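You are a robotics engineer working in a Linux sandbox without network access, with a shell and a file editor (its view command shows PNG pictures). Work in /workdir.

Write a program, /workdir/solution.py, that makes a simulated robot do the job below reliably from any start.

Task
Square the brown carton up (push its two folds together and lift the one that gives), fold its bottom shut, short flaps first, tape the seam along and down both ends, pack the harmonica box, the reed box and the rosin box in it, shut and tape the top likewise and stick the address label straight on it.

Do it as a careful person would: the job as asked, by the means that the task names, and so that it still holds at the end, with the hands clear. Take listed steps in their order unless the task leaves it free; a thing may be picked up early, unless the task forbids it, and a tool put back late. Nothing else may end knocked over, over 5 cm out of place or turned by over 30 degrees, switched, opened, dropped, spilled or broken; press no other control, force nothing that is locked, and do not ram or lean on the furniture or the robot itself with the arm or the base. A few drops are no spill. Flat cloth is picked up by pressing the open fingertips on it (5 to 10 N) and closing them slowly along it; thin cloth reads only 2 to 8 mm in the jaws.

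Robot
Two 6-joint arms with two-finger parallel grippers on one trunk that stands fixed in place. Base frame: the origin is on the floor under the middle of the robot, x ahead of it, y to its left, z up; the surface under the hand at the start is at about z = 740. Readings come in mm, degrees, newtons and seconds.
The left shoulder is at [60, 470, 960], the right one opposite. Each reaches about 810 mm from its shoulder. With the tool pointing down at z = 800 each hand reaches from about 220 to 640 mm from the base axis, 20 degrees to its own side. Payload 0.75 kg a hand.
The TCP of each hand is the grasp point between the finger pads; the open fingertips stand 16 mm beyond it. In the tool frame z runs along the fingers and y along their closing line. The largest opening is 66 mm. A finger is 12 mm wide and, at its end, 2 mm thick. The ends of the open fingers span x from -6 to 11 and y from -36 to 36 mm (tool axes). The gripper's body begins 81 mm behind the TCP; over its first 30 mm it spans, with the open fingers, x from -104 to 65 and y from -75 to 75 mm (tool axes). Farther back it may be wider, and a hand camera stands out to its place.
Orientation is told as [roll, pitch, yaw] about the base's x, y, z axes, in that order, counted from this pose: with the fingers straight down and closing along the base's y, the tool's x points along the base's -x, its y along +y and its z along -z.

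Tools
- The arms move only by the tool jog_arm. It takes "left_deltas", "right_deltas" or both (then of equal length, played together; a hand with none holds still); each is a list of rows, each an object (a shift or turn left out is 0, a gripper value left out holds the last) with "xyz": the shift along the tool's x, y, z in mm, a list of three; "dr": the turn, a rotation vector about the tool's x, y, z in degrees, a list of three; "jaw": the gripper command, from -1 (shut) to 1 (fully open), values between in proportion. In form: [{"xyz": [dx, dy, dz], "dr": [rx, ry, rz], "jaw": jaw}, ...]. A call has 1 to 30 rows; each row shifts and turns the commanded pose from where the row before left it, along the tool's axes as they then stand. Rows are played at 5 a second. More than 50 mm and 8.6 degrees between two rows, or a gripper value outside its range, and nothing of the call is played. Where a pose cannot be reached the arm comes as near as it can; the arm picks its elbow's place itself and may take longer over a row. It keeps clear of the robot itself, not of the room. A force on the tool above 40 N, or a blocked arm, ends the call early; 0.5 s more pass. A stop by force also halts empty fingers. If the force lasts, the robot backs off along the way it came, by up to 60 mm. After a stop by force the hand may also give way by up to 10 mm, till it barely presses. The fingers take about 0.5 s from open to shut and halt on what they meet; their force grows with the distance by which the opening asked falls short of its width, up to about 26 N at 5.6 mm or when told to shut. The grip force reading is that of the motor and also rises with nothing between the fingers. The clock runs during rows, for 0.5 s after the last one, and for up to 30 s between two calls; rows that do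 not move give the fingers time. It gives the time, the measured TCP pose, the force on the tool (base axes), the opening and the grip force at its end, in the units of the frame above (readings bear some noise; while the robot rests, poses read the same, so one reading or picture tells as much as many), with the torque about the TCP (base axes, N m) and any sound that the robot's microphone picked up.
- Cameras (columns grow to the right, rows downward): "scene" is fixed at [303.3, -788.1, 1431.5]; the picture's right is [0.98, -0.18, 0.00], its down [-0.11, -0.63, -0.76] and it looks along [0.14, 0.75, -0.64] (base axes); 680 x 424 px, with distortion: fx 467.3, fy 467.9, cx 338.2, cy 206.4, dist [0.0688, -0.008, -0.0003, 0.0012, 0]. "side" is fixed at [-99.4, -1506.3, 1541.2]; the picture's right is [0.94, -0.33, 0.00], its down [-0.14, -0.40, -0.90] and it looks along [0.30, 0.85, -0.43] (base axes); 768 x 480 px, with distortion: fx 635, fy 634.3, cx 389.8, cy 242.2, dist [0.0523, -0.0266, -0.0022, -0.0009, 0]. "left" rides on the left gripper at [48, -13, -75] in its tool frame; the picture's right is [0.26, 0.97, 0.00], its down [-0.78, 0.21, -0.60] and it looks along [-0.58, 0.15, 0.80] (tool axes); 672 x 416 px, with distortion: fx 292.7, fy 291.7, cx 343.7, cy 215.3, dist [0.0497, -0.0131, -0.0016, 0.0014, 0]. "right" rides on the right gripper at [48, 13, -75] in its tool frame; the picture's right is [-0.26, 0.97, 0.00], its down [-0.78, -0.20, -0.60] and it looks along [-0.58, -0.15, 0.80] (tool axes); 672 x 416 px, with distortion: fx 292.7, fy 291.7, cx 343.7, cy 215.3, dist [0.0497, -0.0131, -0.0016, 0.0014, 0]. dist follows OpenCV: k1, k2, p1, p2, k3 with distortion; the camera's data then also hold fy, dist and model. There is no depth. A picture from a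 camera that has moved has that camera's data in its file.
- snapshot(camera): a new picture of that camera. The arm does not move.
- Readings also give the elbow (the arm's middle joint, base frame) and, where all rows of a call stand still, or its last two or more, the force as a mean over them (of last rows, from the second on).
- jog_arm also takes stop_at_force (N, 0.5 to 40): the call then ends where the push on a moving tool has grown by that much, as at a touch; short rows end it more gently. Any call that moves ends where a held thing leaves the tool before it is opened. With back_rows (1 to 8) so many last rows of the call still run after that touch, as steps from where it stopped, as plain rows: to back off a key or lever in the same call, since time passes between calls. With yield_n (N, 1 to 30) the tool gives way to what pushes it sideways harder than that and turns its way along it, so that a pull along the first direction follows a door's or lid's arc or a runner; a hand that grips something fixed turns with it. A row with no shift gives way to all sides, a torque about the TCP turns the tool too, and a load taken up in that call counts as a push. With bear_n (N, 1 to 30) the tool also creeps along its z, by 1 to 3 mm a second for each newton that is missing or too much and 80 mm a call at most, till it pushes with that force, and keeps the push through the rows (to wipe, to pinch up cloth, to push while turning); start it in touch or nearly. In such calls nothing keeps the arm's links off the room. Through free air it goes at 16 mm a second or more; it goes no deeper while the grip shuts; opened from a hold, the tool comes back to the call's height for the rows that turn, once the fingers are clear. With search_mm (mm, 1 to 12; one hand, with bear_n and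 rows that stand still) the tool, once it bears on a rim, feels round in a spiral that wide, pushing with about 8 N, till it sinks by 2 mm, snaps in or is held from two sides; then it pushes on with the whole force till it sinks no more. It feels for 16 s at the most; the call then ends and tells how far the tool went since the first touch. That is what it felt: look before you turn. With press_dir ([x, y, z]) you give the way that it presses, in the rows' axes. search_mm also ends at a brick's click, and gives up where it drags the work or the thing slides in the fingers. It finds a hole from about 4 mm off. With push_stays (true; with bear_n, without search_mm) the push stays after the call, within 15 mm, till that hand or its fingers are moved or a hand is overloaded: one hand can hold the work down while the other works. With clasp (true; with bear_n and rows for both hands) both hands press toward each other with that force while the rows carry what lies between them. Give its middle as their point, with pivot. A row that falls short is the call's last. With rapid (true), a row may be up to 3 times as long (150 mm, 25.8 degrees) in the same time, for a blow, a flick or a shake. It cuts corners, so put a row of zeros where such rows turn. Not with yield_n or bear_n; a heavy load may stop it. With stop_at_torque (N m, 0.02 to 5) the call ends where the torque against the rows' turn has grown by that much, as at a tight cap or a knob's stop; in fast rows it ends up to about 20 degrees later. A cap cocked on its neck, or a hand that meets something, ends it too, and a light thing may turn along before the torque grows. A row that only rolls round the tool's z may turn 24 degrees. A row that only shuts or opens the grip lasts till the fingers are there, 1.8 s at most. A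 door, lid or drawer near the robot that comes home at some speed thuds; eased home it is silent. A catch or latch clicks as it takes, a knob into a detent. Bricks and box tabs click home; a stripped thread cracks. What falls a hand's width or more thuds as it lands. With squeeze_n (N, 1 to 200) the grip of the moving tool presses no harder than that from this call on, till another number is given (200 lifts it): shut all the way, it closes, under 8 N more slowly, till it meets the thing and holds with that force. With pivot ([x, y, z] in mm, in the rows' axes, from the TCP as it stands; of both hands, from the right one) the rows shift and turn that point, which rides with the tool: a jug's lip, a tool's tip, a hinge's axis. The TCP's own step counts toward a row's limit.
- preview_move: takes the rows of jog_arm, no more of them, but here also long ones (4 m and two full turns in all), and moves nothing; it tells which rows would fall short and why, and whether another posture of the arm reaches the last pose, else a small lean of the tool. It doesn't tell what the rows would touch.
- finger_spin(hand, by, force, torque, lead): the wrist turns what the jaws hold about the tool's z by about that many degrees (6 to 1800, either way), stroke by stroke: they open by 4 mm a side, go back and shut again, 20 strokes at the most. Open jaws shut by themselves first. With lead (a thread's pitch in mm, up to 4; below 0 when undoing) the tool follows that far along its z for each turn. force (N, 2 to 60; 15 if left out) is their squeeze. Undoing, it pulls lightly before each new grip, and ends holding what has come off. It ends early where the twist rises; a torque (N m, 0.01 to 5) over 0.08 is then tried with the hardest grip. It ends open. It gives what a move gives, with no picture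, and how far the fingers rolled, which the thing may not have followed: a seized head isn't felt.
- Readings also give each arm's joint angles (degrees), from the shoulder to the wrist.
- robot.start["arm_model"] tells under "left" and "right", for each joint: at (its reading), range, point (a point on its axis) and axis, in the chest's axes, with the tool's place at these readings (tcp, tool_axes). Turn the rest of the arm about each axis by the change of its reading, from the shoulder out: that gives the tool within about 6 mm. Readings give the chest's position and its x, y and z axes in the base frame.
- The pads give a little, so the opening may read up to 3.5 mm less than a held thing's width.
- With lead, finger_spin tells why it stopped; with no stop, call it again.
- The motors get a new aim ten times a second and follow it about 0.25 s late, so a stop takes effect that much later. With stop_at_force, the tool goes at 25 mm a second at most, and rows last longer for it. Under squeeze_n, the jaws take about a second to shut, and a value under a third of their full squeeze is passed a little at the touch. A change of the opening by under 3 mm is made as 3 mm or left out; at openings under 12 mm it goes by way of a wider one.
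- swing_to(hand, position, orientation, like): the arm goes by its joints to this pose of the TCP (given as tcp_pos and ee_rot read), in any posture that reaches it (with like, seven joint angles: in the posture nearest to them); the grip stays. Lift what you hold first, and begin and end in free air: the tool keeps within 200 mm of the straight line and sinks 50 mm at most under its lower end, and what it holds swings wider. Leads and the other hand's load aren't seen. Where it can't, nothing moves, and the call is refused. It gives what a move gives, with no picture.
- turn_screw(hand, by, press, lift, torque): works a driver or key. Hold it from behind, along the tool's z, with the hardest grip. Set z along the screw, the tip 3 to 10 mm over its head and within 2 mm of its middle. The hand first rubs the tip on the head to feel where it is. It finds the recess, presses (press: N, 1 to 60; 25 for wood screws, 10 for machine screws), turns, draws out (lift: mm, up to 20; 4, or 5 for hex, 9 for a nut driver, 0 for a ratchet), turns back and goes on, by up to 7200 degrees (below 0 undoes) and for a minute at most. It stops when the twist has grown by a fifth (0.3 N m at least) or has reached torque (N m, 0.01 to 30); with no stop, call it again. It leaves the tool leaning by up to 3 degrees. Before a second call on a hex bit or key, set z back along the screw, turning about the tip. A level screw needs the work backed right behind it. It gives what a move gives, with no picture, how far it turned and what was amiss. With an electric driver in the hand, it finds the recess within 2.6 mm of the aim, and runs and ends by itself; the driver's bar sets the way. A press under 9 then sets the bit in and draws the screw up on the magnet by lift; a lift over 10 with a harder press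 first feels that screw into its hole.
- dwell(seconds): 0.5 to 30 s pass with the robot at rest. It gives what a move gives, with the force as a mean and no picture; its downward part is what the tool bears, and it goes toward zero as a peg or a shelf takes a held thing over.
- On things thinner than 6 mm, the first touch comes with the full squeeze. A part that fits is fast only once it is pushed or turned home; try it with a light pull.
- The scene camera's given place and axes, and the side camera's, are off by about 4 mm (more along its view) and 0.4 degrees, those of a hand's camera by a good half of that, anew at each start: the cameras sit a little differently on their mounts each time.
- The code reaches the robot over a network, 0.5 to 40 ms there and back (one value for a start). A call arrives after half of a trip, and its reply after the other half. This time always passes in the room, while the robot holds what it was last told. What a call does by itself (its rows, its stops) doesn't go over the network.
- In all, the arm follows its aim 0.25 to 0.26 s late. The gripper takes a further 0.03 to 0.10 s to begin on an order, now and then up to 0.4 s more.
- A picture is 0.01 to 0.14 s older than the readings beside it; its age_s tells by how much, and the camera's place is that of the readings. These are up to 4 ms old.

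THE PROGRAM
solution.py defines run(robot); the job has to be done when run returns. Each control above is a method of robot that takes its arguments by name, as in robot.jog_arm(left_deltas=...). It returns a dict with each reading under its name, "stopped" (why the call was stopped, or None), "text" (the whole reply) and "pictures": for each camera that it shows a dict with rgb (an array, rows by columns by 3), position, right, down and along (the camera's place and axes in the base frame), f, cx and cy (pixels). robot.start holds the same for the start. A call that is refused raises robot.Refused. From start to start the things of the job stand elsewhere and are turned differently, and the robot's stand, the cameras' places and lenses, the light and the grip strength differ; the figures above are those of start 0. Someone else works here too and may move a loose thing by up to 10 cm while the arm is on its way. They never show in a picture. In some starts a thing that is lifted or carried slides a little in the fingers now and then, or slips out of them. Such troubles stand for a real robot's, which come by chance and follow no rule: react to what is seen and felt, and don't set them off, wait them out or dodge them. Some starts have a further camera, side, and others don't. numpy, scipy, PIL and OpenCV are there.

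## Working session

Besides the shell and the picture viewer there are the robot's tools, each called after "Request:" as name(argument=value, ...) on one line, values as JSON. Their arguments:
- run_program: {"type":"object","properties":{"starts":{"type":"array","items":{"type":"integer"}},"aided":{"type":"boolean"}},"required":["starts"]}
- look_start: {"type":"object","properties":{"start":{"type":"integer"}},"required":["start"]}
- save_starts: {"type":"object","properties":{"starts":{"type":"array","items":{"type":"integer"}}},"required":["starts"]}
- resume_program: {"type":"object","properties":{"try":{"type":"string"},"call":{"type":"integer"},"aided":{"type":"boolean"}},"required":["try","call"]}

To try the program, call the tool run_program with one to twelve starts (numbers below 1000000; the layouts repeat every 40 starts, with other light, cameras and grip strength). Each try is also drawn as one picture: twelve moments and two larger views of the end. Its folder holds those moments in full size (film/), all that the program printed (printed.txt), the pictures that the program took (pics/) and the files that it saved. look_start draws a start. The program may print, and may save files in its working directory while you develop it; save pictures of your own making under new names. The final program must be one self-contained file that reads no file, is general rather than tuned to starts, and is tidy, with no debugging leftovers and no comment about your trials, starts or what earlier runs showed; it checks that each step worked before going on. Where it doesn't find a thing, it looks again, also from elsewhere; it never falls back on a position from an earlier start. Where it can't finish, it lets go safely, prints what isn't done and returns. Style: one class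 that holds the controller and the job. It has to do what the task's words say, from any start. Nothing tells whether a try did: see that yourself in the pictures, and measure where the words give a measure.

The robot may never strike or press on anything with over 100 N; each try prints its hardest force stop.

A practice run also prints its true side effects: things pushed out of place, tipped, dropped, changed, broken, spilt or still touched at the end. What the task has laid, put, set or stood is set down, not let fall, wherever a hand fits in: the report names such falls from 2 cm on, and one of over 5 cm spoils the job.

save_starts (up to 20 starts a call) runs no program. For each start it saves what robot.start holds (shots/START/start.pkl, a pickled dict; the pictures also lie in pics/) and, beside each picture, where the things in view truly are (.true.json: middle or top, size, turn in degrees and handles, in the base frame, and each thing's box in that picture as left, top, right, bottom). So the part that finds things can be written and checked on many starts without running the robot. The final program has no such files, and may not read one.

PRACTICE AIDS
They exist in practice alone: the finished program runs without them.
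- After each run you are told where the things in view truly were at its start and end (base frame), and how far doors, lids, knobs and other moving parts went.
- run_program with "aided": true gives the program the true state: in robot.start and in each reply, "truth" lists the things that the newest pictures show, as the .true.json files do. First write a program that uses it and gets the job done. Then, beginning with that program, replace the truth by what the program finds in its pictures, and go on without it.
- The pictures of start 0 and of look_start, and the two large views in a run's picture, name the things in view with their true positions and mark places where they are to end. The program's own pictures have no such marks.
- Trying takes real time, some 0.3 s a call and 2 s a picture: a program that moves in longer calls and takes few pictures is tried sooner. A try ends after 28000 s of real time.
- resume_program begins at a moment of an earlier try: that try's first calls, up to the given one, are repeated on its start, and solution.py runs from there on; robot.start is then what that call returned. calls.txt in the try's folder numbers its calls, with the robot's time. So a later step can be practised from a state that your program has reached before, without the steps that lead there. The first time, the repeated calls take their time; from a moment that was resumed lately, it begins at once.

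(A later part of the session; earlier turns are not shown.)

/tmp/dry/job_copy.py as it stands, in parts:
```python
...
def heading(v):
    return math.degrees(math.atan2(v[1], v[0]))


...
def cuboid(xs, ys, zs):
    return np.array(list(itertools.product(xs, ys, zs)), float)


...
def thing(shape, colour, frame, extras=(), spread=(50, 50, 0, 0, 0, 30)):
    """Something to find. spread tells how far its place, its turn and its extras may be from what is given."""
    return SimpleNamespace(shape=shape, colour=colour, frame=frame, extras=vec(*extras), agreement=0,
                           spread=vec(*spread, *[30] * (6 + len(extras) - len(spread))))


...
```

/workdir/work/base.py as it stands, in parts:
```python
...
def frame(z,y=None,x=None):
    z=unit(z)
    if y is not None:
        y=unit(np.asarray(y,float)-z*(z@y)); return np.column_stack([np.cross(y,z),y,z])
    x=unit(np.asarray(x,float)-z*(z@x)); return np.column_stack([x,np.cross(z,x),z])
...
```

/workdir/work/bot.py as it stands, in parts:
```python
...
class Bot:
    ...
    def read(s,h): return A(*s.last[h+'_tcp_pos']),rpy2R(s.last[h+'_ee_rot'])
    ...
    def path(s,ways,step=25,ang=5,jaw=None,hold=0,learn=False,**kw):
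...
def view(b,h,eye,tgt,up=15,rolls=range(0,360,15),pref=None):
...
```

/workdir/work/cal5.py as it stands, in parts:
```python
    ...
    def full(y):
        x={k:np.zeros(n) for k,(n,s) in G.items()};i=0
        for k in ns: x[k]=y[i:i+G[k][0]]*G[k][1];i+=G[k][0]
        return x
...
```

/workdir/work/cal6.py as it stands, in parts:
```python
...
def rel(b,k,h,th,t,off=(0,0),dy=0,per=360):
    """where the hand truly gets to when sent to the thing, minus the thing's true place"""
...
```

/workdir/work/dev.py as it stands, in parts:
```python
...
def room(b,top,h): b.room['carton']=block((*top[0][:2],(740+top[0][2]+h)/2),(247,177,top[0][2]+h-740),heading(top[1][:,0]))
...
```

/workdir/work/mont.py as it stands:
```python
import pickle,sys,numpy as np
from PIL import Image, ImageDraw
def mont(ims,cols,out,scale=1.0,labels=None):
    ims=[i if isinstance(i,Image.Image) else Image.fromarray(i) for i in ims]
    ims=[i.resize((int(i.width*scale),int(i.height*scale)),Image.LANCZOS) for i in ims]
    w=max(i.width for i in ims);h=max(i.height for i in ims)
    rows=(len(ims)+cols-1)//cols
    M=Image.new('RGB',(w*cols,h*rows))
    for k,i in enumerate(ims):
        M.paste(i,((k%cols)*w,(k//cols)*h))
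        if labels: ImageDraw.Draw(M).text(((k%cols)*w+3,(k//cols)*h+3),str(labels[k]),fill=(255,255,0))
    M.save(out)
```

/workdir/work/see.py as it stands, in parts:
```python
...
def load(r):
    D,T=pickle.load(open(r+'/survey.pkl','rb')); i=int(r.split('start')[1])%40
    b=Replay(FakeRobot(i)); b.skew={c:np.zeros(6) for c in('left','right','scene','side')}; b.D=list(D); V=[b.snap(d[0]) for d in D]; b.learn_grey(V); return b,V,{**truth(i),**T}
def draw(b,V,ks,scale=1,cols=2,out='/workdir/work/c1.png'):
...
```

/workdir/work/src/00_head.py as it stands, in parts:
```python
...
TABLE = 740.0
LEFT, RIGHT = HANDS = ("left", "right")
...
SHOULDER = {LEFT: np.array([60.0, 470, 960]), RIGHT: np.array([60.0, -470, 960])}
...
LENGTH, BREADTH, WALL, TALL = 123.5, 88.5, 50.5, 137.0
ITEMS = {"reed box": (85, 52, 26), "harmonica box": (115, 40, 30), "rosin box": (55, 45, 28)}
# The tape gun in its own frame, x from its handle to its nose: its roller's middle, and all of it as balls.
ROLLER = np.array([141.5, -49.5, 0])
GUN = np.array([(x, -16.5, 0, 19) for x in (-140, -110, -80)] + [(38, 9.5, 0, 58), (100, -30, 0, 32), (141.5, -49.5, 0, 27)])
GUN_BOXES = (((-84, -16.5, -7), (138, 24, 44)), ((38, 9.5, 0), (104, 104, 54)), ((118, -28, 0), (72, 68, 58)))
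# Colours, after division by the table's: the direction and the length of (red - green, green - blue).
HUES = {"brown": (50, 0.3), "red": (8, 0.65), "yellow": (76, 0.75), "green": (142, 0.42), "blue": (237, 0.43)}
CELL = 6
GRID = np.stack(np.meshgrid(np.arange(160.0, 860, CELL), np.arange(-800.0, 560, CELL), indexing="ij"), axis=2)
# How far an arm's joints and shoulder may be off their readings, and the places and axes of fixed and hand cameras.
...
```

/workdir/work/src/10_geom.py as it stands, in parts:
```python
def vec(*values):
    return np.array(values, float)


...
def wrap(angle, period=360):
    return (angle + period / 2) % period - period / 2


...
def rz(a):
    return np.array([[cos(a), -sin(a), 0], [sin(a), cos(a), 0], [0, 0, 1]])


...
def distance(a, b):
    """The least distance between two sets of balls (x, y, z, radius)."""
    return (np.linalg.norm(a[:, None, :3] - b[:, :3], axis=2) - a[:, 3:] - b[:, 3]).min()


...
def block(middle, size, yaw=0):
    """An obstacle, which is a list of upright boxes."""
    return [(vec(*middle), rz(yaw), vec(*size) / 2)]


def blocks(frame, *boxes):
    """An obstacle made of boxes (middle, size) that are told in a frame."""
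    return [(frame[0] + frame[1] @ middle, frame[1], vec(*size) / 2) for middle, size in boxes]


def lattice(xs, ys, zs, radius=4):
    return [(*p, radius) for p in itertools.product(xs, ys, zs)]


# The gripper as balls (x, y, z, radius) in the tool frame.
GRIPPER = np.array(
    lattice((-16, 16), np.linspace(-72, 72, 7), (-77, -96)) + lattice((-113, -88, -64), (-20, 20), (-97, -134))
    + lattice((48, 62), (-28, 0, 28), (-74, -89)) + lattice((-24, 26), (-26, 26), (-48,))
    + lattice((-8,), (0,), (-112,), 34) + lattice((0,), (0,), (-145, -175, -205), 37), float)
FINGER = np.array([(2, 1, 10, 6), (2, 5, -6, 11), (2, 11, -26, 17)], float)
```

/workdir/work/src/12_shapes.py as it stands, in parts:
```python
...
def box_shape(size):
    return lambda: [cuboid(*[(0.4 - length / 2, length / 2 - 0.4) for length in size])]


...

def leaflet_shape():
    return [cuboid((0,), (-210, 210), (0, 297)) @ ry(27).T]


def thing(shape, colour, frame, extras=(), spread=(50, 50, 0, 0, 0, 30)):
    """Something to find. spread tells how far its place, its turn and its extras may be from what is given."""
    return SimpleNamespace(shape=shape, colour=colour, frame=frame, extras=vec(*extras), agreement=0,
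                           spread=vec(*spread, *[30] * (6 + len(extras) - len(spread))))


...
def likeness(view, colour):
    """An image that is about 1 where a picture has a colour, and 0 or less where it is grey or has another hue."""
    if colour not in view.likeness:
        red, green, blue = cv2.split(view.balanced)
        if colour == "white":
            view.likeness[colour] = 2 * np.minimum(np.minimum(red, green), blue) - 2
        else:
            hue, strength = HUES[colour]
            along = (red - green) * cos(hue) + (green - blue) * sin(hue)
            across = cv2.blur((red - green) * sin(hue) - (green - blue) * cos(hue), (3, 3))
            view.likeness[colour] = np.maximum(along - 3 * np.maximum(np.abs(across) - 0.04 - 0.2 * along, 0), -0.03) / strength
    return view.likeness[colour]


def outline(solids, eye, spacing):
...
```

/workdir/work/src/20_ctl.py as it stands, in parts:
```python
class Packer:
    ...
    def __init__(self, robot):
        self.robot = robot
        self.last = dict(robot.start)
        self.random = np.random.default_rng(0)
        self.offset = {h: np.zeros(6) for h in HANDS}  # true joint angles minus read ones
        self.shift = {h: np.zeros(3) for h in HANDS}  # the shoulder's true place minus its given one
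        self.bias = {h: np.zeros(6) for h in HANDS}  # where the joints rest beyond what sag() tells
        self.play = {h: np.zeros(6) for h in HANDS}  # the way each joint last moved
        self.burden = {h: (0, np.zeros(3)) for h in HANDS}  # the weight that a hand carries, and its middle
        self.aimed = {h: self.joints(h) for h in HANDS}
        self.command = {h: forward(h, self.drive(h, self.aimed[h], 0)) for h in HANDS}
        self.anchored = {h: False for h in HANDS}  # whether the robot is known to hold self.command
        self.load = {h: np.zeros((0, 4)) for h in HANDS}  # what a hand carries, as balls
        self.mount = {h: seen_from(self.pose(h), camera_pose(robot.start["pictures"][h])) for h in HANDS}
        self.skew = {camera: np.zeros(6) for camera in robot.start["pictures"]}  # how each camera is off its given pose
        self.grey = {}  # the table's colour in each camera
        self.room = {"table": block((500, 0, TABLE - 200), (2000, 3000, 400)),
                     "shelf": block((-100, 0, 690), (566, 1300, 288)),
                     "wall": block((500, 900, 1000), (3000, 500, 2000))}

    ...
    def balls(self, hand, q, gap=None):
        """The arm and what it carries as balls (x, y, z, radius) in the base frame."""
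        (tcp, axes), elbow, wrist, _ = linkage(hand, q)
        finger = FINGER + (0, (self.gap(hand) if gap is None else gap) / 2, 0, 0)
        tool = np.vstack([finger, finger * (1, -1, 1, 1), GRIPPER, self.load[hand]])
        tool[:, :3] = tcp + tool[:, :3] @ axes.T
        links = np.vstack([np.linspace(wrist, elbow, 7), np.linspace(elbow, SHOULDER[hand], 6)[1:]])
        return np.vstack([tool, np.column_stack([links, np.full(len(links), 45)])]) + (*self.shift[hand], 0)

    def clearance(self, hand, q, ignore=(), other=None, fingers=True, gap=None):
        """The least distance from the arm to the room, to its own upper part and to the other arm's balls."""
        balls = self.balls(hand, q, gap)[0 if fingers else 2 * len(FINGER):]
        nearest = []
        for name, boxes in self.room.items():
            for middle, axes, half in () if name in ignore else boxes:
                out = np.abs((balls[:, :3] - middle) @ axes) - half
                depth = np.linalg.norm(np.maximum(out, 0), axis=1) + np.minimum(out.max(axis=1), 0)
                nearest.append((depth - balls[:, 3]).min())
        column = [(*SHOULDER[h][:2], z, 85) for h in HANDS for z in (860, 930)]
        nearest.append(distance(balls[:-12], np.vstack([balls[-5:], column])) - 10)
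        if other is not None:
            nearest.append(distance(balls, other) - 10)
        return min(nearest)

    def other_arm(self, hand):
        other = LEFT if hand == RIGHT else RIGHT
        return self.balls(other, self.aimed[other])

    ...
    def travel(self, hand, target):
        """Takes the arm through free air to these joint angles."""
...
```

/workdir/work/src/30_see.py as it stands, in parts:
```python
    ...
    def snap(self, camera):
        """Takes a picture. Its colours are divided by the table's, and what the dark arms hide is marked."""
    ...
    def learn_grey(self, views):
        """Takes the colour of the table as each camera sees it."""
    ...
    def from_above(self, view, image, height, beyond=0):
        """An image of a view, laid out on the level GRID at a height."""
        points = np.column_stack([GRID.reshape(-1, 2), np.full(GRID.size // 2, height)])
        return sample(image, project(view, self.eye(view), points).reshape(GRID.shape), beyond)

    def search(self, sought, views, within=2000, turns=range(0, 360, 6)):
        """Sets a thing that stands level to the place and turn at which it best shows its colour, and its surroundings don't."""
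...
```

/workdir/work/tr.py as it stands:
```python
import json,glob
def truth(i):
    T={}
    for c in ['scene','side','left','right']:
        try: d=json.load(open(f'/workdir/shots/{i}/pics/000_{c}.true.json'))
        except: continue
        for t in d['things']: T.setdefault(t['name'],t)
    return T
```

```bash
cd /workdir/work; cat > /tmp/a.py <<'E'
import sys; sys.path.insert(0,'/workdir/work')
from see import *
L=pickle.load(open('/workdir/work/layouts.pkl','rb'))
T=truth(1); print([n for n in T if 'carton' not in n]); 
for n in T:
    if 'carton' not in n and 'box' not in n: print(T[n])
ims=[]; s=.3
def px(p): return (int((520-p[1])*s),int((860-p[0])*s))
def rect(im,f,xs,ys,col,th=-1):
    P=np.array([px(f[0]+f[1]@vec(x,y,0)) for x,y in ((xs[0],ys[0]),(xs[1],ys[0]),(xs[1],ys[1]),(xs[0],ys[1]))])
    cv2.fillPoly(im,[P],col) if th<0 else cv2.polylines(im,[P],True,col,th)
for i,l in L.items():
    im=np.full((215,380,3),200,np.uint8); cv2.rectangle(im,px((l['edge'],520)),px((100,-800)),(90,90,90),-1)
    rect(im,l['carton'],(-205,205),(-137,137),(190,140,90)); rect(im,l['carton'],(-205,-35),(-47,47),(150,100,60))
    rect(im,l['label'],(-22,86),(-59,59),(40,40,60)); rect(im,l['label'],(-57,57),(-38,38),(255,255,255))
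    rect(im,l['leaflet'],(0,193),(-210,210),(255,255,255))
    for m,sz in GUN_BOXES: rect(im,l['gun'],(m[0]-sz[0]/2,m[0]+sz[0]/2),(m[1]-sz[1]/2,m[1]+sz[1]/2),(40,80,200))
    for (n,z),c in zip(ITEMS.items(),((230,200,0),(220,0,0),(0,150,0))): rect(im,l[n],(-z[0]/2,z[0]/2),(-z[1]/2,z[1]/2),c)
    rect(im,(vec(384,-148,0),rz(-50)),(-123,123),(-88,88),(255,0,255),1); rect(im,(vec(335,-45,0),rz(-85)),(-123,123),(-88,88),(0,200,200),1)
    ims.append(im)
mont(ims,5,'/workdir/work/c1.png',1,list(L))
E
python3 /tmp/a.py | cut -c1-400
```

```text
['harmonica box', 'reed box', 'rosin box', 'address label', 'label feeder', 'blue tape gun']
{'name': 'address label', 'centre': [520.0, 70.0, 815.0], 'size': [76.0, 114.0, 0.0], 'yaw': -90.0, 'tilt': 0, 'foot_top_z': [814.0, 816.0], 'box': [229, 127, 273, 180]}
{'name': 'label feeder', 'centre': [546.0, 70.0, 777.0], 'size': [120.0, 118.0, 75.0], 'yaw': -90.0, 'tilt': 0, 'foot_top_z': [740.0, 815.0], 'box': [221, 116, 288, 181]}
{'name': 'blue tape gun', 'centre': [414.0, -586.0, 769.0], 'size': [307.0, 125.0, 58.0], 'yaw': 10.0, 'tilt': 0, 'foot_top_z': [740.0, 798.0], 'handles': [[325.0, -619.0, 769.0]], 'box': [548, 159, 604, 294]}
```

View /workdir/work/c1.png

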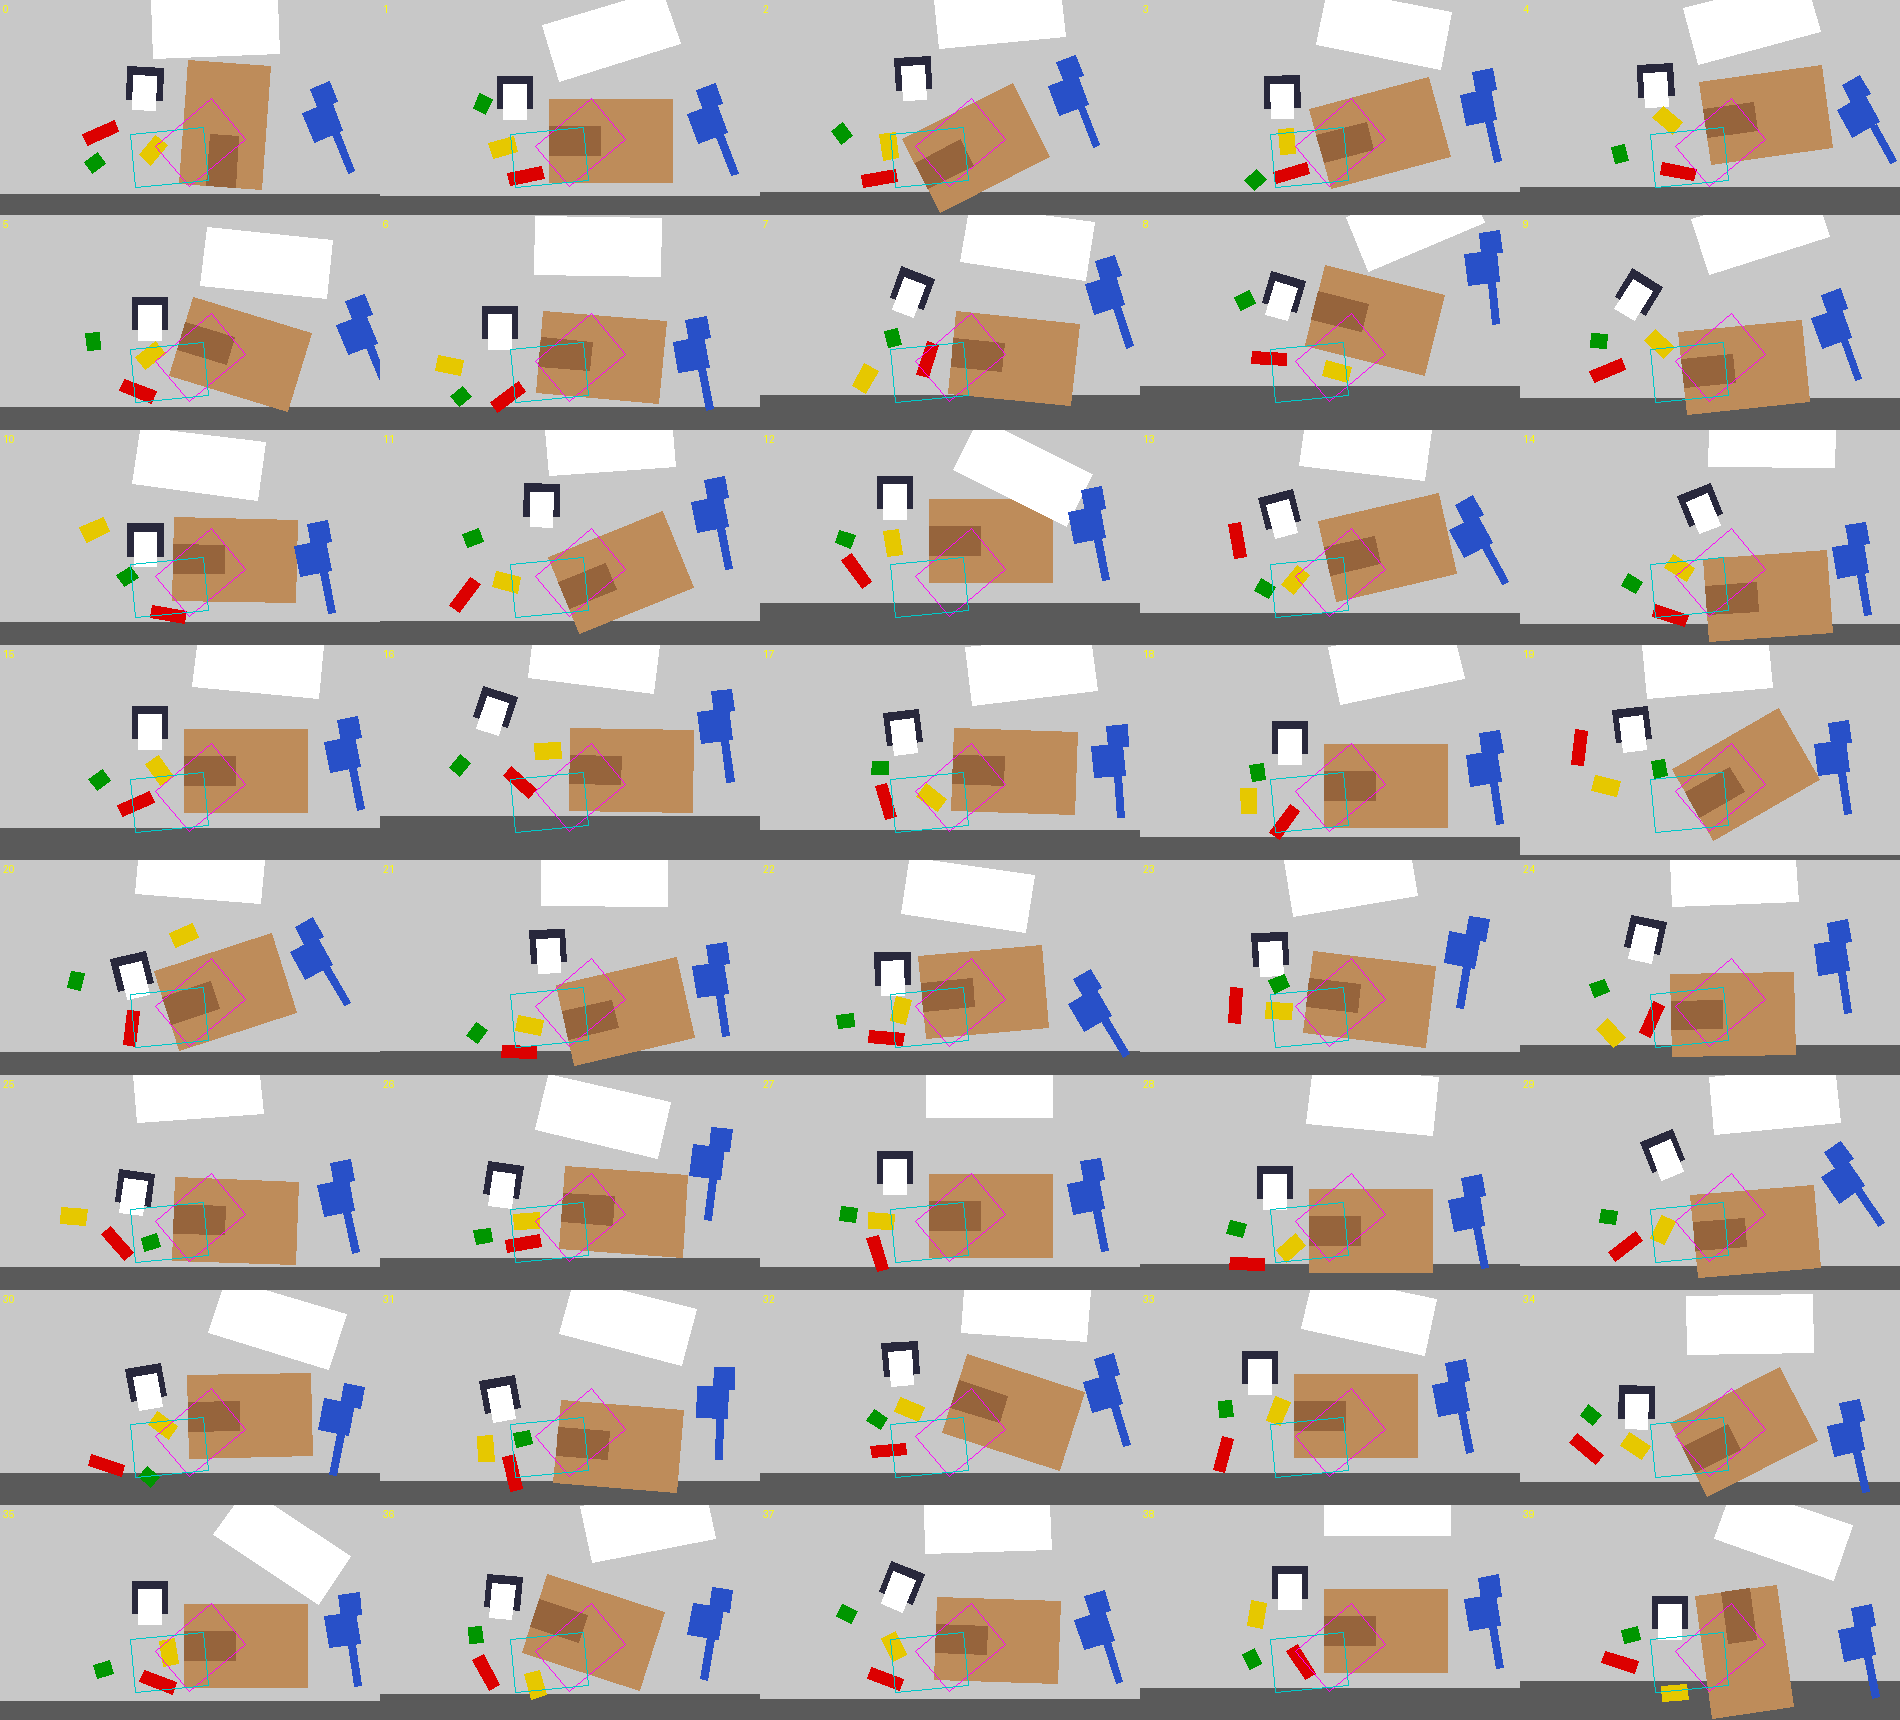

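```bash
cd /workdir/work; cat > /tmp/a.py <<'E'
import sys; sys.path.insert(0,'/workdir/work')
from see import *
def shape(w,h,a): return [cuboid((0,),(-w,w),(0,h))@ry(a).T]
ims=[]
for k,r in enumerate(sorted(glob.glob('/workdir/runs/055_*'))):
    b,V,T=load(r)
    c=thing(flat_shape,'brown',(vec(0,0,TABLE),np.eye(3))); s=b.search(c,V,turns=range(-180,0,4)); b.fit([c],V,(25,18,12,8,5,4),True)
    l=thing(shape,'white',(vec(0,0,TABLE),np.eye(3)),(210,297,27),(50,50,0,0,0,30,10,10,5)); s=b.search(l,V,turns=range(-40,41,4)); f0=l.frame
    b.fit([l],V,(25,18,12,8,5,4))
    print(r[-2:],'%.2f'%s,f0[0],round(heading(f0[1][:,0])),l.frame[0],round(heading(l.frame[1][:,0])),l.extras,round(l.agreement,2),T.keys() if k==0 else '')
    if k==7: draw(b,V,(4,5,8,12,14,2),.9,3)
E
OMP_NUM_THREADS=1 python3 /tmp/a.py 2>&1 | sed 's/np.float64//g' | cut -c1-900
```

```text
40 0.48 [ 718. -194.  740.] -8 [ 674.33 -197.87  740.  ] 3 [210.02 301.49  28.35] 0.56 dict_keys(['brown carton', 'harmonica box', 'brown carton inside', 'reed box', 'rosin box', 'address label', 'brown carton back bottom flap', 'brown carton right bottom flap', 'brown carton front bottom flap', 'brown carton back wall', 'brown carton left bottom flap', 'brown carton left wall', 'label feeder', 'brown carton left top flap', 'brown carton front top flap', 'brown carton back top flap', 'inside', 'blue tape gun', 'left top flap', 'front top flap', 'left bottom flap', 'front bottom flap', 'left wall', 'back bottom flap', 'back top flap', 'right bottom flap', 'back wall', 'right top flap', 'disc case'])
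42 0.41 [ 724. -206.  740.] 4 [ 727.88 -200.4   740.  ] 0 [203.42 284.02  29.68] 0.13 
46 0.48 [ 658. -302.  740.] 24 [ 659.48 -256.52  740.  ] 12 [180.7  297.75  16.81] 0.14 
48 0.34 [ 730. -416.  740.] 36 [ 722.78 -398.43  740.  ] 31 [174.14 294.73  23.83] 0.12 
50 0.55 [ 640. -146.  740.] -4 [ 639.92 -135.41  740.  ] -6 [210.19 302.95  28.43] 0.58 
54 0.40 [ 718. -350.  740.] 0 [ 728.82 -333.42  740.  ] 0 [202.4  301.32  29.04] 0.37 
59 0.54 [ 694. -134.  740.] 8 [ 697.05 -116.74  740.  ] 4 [210.65 303.19  27.64] 0.52 
60 0.39 [ 724. -182.  740.] 0 [ 720.07 -170.49  740.  ] -6 [186.02 300.56  27.69] 0.44 
61 0.48 [ 682. -326.  740.] 20 [ 663.88 -262.25  740.  ] 4 [131.63 306.58  23.25] 0.42 
65 0.49 [ 706. -182.  740.] 8 [ 709.26 -157.39  740.  ] 4 [210.   301.55  28.57] 0.65 
76 0.51 [ 676. -326.  740.] 0 [ 675.68 -311.69  740.  ] -2 [209.06 302.15  28.7 ] 0.64 
79 0.52 [ 676. -404.  740.] 16 [ 663.34 -381.5   740.  ] 6 [160.17 304.29  21.99] 0.2 
```

View /workdir/work/c1.png

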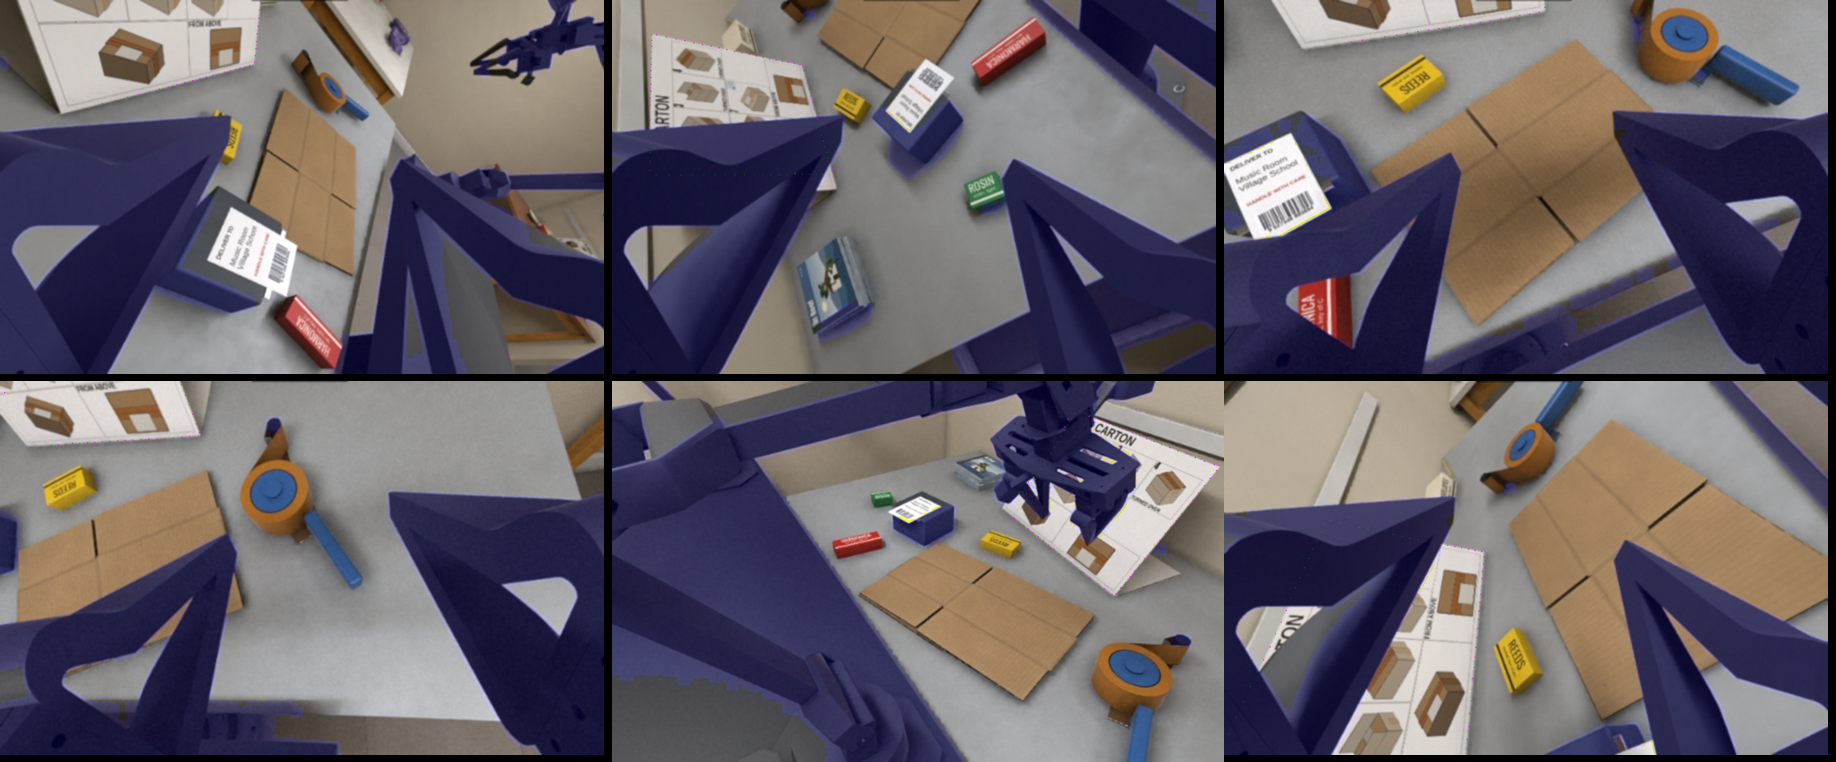

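```bash
cd /workdir/work; python3 - <<'E'
p='src/00_head.py'; s=open(p).read()
s=s.replace('''ITEMS = {"reed box": (85, 52, 26), "harmonica box": (115, 40, 30), "rosin box": (55, 45, 28)}
''','''ITEMS = {"reed box": (85, 52, 26), "harmonica box": (115, 40, 30), "rosin box": (55, 45, 28)}
ITEM_COLOURS = {"reed box": "yellow", "harmonica box": "red", "rosin box": "green"}
''')
s=s.replace('''# Colours, after''','''FEEDER_BOXES = (((27, 0, -38), (122, 122, 76)), ((-44, 0, 0), (28, 78, 4)))  # in the label's frame
# Colours, after''')
s+='''# Joint angles: at rest, and those from which the hand cameras survey the table with the wrists turned in many ways.
REST = np.array([0.0, -30, 115, 0, 70, 0])
SURVEY = {LEFT: ((72, 18, 71, -38, 67, -122), (71, 30, 49, -51, 104, -137), (51, 20, 97, 98, 28, 14), (37, 46, 42, 42, 90, -33),
                 (13, 21, 92, 84, 62, 101), (-7, 8, 88, 51, 99, 29), (-6, -16, 116, 42, 56, 131)),
          RIGHT: ((67, 34, 58, -24, 101, 100), (76, 7, 104, -54, 86, -85), (56, -5, 140, -74, 62, -67), (-18, 12, 130, 71, 88, -11),
                  (-48, -1, 97, 53, 90, 103), (-57, -27, 134, 56, 61, 91), (-35, -23, 108, -1, 77, -139))}
'''
open(p,'w').write(s)
p='src/12_shapes.py'; s=open(p).read()
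i=s.index('def leaflet_shape'); j=s.index('def thing(')
s=s[:i]+s[j:]
open(p,'w').write(s)
p='src/10_geom.py'; s=open(p).read()
s=s.replace('''def lattice(''','''def room_between(balls, boxes):
    """The least distance between balls (x, y, z, radius) and boxes."""
    if not boxes:
        return math.inf
    middles, axes, halves = (np.array(parts) for parts in zip(*boxes))
    out = np.abs((balls[:, :3] - middles[:, None]) @ axes) - halves[:, None]
    return (np.linalg.norm(np.maximum(out, 0), axis=2) + np.minimum(out.max(axis=2), 0) - balls[:, 3]).min()


def carried(frame, balls):
    """Balls that are told in a frame, in the frame's own terms."""
    return np.column_stack([frame[0] + balls[:, :3] @ frame[1].T, balls[:, 3]])


def level(x, y, z, yaw):
    return vec(x, y, z), rz(yaw)


def yaw_of(frame):
    return heading(frame[1][:, 0])


def lattice(''')
s=s.replace("    return [(*p, radius) for p in itertools.product(xs, ys, zs)]","    return np.array([(*p, radius) for p in itertools.product(xs, ys, zs)], float)")
i=s.index('GRIPPER = '); j=s.index('FINGER = ')
s=s[:i]+'''GRIPPER = np.vstack([
    lattice((-16, 16), np.linspace(-72, 72, 7), (-77, -96)), lattice((-113, -88, -64), (-20, 20), (-97, -134)),
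    lattice((48, 62), (-28, 0, 28), (-74, -89)), lattice((-24, 26), (-26, 26), (-48,)),
    lattice((-8,), (0,), (-112,), 34), lattice((0,), (0,), (-145, -175, -205), 37)])
'''+s[j:]
open(p,'w').write(s)
p='src/20_ctl.py'; s=open(p).read()
i=s.index('        tool = np.vstack([finger'); j=s.index('        links = ')
s=s[:i]+"        tool = carried((tcp, axes), np.vstack([finger, finger * (1, -1, 1, 1), GRIPPER, self.load[hand]]))\n"+s[j:]
i=s.index('        nearest = []'); j=s.index('    def other_arm')
s=s[:i]+'''        column = [(*SHOULDER[h][:2], z, 85) for h in HANDS for z in (860, 930)]
        return min(room_between(balls, self.obstacles(*ignore)), distance(balls[:-12], np.vstack([balls[-5:], column])) - 10,
                   math.inf if other is None else distance(balls, other) - 10)

    def obstacles(self, *ignore):
        return [box for name, boxes in self.room.items() if name not in ignore for box in boxes]

'''+s[j:]
s=s.replace('''        self.room = {"table"''','''        self.things = {}
        self.bare, self.edge = None, None  # where on GRID the table is bare, and the x of its near edge
        self.room = {"table"''')
open(p,'w').write(s)
E
cat > src/35_survey.py <<'E'

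    def register(self, name, found):
        """Keeps a thing that was found, and takes it as an obstacle."""
        self.things[name] = found
        if name in ("gun", "label"):
            self.room[name] = blocks(found.frame, *(GUN_BOXES if name == "gun" else FEEDER_BOXES))
        else:
            corners = np.vstack(found.shape(*found.extras))
            self.room[name] = blocks(found.frame, ((corners.max(axis=0) + corners.min(axis=0)) / 2, np.ptp(corners, axis=0)))

    def find(self, sought, views, within=2000, twins=(0,)):
        """Searches and fits a thing. Of its turns by twins, which look much alike, it keeps the one that fits best."""
        self.search(sought, views, within)
        tries = [thing(sought.shape, sought.colour, (sought.frame[0], sought.frame[1] @ rz(twin)), sought.extras) for twin in twins]
        for each in tries:
            self.fit([each], views)
        return max(tries, key=lambda each: each.agreement)

    def fixed_views(self):
        return [self.snap(camera) for camera in self.skew if camera not in HANDS]

    def survey(self):
        """Looks the table over, finds the things, and learns from their outlines how the arms and cameras are off."""
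        self.room["unseen"] = block((500, 0, 780), (900, 1500, 80)) + block((820, -250, 880), (400, 700, 300))
        self.travel(RIGHT, REST)
        views = []
        for jitter in (0, 5):
            for hand in HANDS:
                for q in SURVEY[hand]:
                    self.travel(hand, q + jitter * vec(1, -1, -1, 1, 1, 1))
                    views.append(self.snap(hand))
                self.travel(hand, REST)
            views += self.fixed_views()
            if self.find_all(views):
                break
        else:
            raise RuntimeError("not all things were found")
        del self.room["unseen"]
        self.map_table(views)

    def find_all(self, views):
        self.learn_grey(views)
        flat = thing(flat_shape, "brown", level(0, 0, TABLE, 0))
        self.search(flat, views, turns=range(0, 180, 4))
        flats = [thing(flat_shape, "brown", (flat.frame[0], flat.frame[1] @ rz(about))) for about in (0, 180)]
        for each in flats:
            self.fit([each], views, (25, 18, 12, 8, 5, 4), calibrate=True)
        found = {"carton": max(flats, key=lambda each: each.agreement)}
        self.fit([found["carton"]], views, (12, 8, 5), calibrate=True)
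        for name, size in ITEMS.items():
            found[name] = self.find(thing(box_shape(size), ITEM_COLOURS[name], level(0, 0, TABLE + size[2] / 2, 0)), views, twins=(0, 90))
        found["gun"] = self.find(thing(gun_shape, "blue", level(0, 0, TABLE + 29, 0)), views)
        found["label"] = label = self.find(thing(label_shape, "white", level(0, 0, TABLE + 75, 0)), views)
        label.frame = level(*label.frame[0], wrap(yaw_of(label.frame), 180))
        self.fit(list(found.values()), views, (5, 4, 3), calibrate=True)
        for name, each in found.items():
            self.register(name, each)
        return min(each.agreement for each in found.values()) > 0.45

    def map_table(self, views):
        """Finds the bare table and its near edge, and takes whatever else stands at its far side as an obstacle."""
        colours = np.array([self.from_above(view, view.balanced, TABLE) for view in views])
        sight = np.array([self.from_above(view, view.hidden, TABLE, 1) == 0 for view in views])
        shade = colours.mean(axis=3)
        grey = sight & (np.ptp(colours, axis=3) < 0.07 * shade) & (np.abs(shade - 1) < 0.35)
        self.bare = cv2.medianBlur((grey.sum(axis=0) > 0.3 * sight.sum(axis=0)).astype(np.uint8), 5)
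        self.edge = np.percentile(GRID[self.bare.argmax(axis=0), 0, 0][self.bare.any(axis=0)], 25)
        known = [box for name in self.things for box in self.room[name]]
        other = [(x, y) for x, y in GRID[1::3, 1::3][cv2.dilate(self.bare, np.ones((5, 5)))[1::3, 1::3] == 0]
                 if x > self.edge + 400 and room_between(vec((x, y, TABLE, 0)), known) > 45]
        self.room["clutter"] = [box for middle in range(-700, 400, 60)
                                for box in block((190 + min([x for x, y in other if abs(y - middle) <= 30] + [900]), middle, 880), (400, 60, 280))]
E
cat > /tmp/a.py <<'E'
import sys; sys.path.insert(0,'/workdir/work')
from see import *
from cal6 import rel
ims=[]; E=[]
np.set_printoptions(precision=1)
for k,r in enumerate(sorted(glob.glob('/workdir/runs/055_*'))):
    t0=time.time(); b,V,T=load(r); ok=b.find_all(V); b.map_table(V); H=b.things
    e=[rel(b,k,RIGHT,H['carton'],T['brown carton'],(85,0))]+[rel(b,k,LEFT,H[n],T[n],per=180) for n in ITEMS]+[rel(b,k,RIGHT,H['gun'],T['blue tape gun']),rel(b,k,LEFT,H['label'],T['address label'],dy=90)]
    print(r[-2:],ok,b.edge,' '.join('%.2f'%t.agreement for t in H.values()),np.abs(e).max(0),'%.0fs'%(time.time()-t0))
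    im=np.repeat(b.bare[...,None]*200,3,2); im=cv2.resize(im,None,fx=2,fy=2,interpolation=0)
    for n,B in b.room.items():
        if n in('table','wall'): continue
        for m,A,h in B:
            P=np.array([(m+A@(h*(x,y,0)))[1::-1] for x,y in((1,1),(1,-1),(-1,-1),(-1,1))]); cv2.polylines(im,[((P-(-800,160))/3).astype(int)],True,(255,0,0))
    ims.append(im[::-1,::-1])
    pickle.dump({a:v for a,v in b.__dict__.items() if a in('room','bare','edge')}|{'frames':{n:t.frame for n,t in H.items()}},open('/workdir/work/surv_%d.pkl'%(int(r[-2:])%40),'wb'))
mont(ims,4,'/workdir/work/c1.png',1)
E
OMP_NUM_THREADS=1 python3 /tmp/a.py 2>&1 | sed 's/np.float64//g' | cut -c1-200
```

```text
40 True 214.0 0.84 0.97 0.92 0.91 0.77 0.88 [3.5 0.8 1.  0.5] 11s
42 True 214.0 0.81 0.94 0.97 0.88 0.72 0.95 [4.9 1.2 1.  0.7] 11s
46 True 220.0 0.90 0.90 0.95 0.93 0.63 0.80 [1.7 1.7 1.1 0.4] 10s
48 True 298.0 0.88 0.92 0.97 0.73 0.78 0.85 [1.5 0.7 0.2 0.9] 10s
50 True 214.0 0.79 0.78 0.87 0.96 0.76 0.92 [2.1 1.3 0.2 0.8] 10s
54 False 202.0 0.13 0.45 0.45 0.13 0.56 0.44 [106.8  60.7   2.4  89.8] 10s
59 True 256.0 0.84 0.93 0.89 0.95 0.84 0.87 [1.7 1.4 0.7 0.8] 10s
60 True 220.0 0.86 0.97 0.96 0.82 0.79 0.92 [3.8 1.5 0.5 0.7] 10s
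61 False 214.0 0.83 0.85 0.40 0.80 0.78 0.89 [3.  1.6 2.1 6.5] 10s
65 True 220.0 0.84 0.94 0.86 0.92 0.76 0.87 [1.8 2.9 1.2 1.1] 10s
76 True 202.0 0.85 0.88 0.97 0.96 0.70 0.85 [2.6 0.8 0.7 0.5] 10s
79 True 220.0 0.83 0.84 0.96 0.75 0.75 0.94 [3.5 1.6 0.6 0.7] 10s
```

View /workdir/work/c1.png

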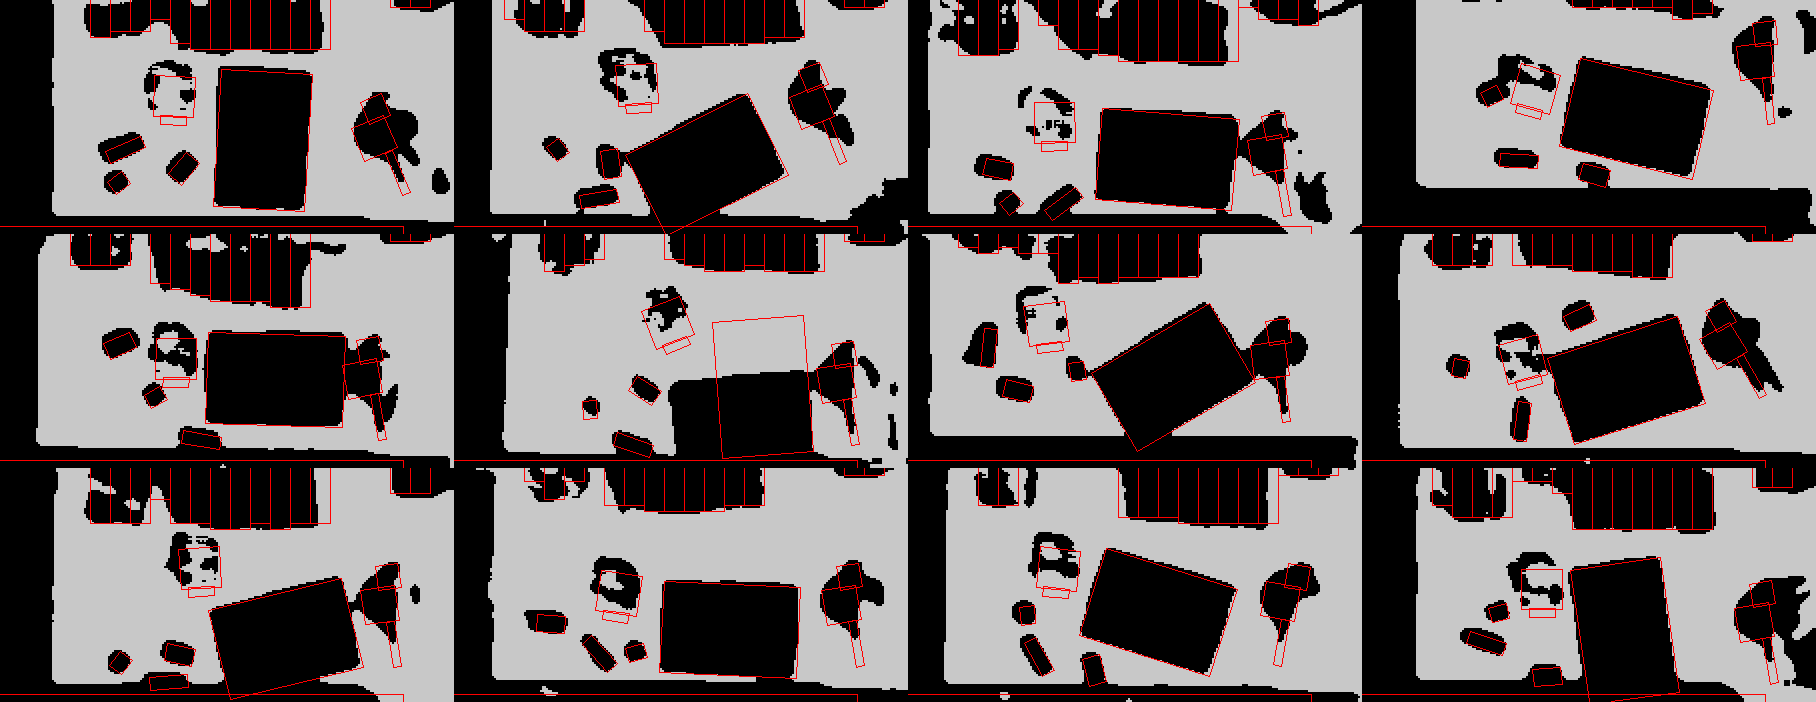

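```bash
cd /workdir/work; sed -i 's/np.arange(160.0, 860, CELL)/np.arange(100.0, 860, CELL)/' src/00_head.py; python3 - <<'E'
p='src/35_survey.py'; s=open(p).read()
s=s.replace("self.edge = np.percentile(GRID[self.bare.argmax(axis=0), 0, 0][self.bare.any(axis=0)], 25)","self.edge = GRID[np.argmax(self.bare[:, 25:-25].mean(axis=1) > 0.3), 0, 0] - CELL / 2")
open(p,'w').write(s)
E
cat > /tmp/b.py <<'E'
import sys; sys.path.insert(0,'/workdir/work')
from see import *
b,V,T=load('/workdir/runs/055_start54'); print(b.find_all(V)); b.map_table(V); print(b.edge)
b,V,T=load('/workdir/runs/055_start61'); print(b.find_all(V)); b.map_table(V); print(b.edge,T['harmonica box'])
h=thing(box_shape(ITEMS['harmonica box']),'red',level(0,0,755,0)); print(b.search(h,V),h.frame[0],yaw_of(h.frame)); b.fit([h],V); print(h.frame[0],yaw_of(h.frame),h.agreement)
m=b.debug[0]; ks=sorted(m,key=lambda m:-len(m[2]))[:6]; ims=[]
for t,v,i,j,sh,px,o in ks:
    draw(b,V,(v,),2,1,'/tmp/x.png'); im=cv2.imread('/tmp/x.png')[...,::-1]; c=(2*px.mean(0)).astype(int); im=np.pad(im,((200,200),(200,200),(0,0))); ims.append(im[c[1]+50:c[1]+350,c[0]+50:c[0]+350].copy())
mont(ims,6,'/workdir/work/c1.png',1)
E
OMP_NUM_THREADS=1 python3 /tmp/b.py
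```

```text
False
193.0
True
211.0 {'name': 'harmonica box', 'centre': [221.0, 56.0, 755.0], 'size': [115.0, 40.0, 30.0], 'yaw': -92.0, 'tilt': 0, 'foot_top_z': [740.0, 770.0]}
0.68130916 [214.  58. 755.] 90.0
[221.85  56.74 755.  ] 87.97633149703931 0.4411764705882353
```

View /workdir/work/c1.png

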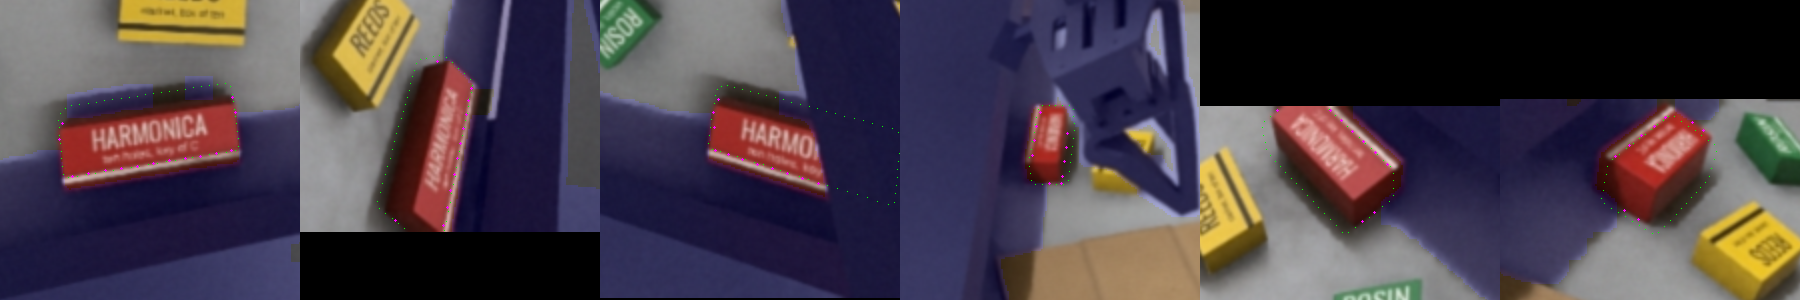

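```bash
cd /workdir/work; python3 - <<'E'
p='src/12_shapes.py'; s=open(p).read()
s=s.replace('''-0.03) / strength
''','''-0.03) / strength
            if colour in ITEM_COLOURS.values():  # the print on the small boxes is filled in
                view.likeness[colour] = cv2.morphologyEx(view.likeness[colour], cv2.MORPH_CLOSE, np.ones((9, 9)))
''')
open(p,'w').write(s)
E
cat > /tmp/b.py <<'E'
import sys; sys.path.insert(0,'/workdir/work')
from see import *
b,V,T=load('/workdir/runs/055_start54'); 
c=thing(flat_shape,'brown',level(0,0,TABLE,0))
for tu in (range(0,180,4),range(80,110,4)): print(b.search(c,V,turns=tu),c.frame[0],yaw_of(c.frame)); c.frame=level(0,0,TABLE,0)
sight=[1-b.from_above(v,v.hidden,TABLE,1) for v in V]; shown=[np.clip(1.6*b.from_above(v,likeness(v,'brown'),TABLE)-.3,0,1) for v in V]
M=np.sum(np.multiply(sight,shown),0)/(np.sum(sight,0)+.3)
mont([(M*255).astype(np.uint8)[::-1,::-1],(np.sum(sight,0)*20).astype(np.uint8)[::-1,::-1]],2,'/workdir/work/c1.png',2)
E
OMP_NUM_THREADS=1 python3 /tmp/b.py
```

```text
0.68977296 [ 274. -326.  740.] 176.0
0.70545846 [ 328. -320.  740.] 96.00000000000001
```

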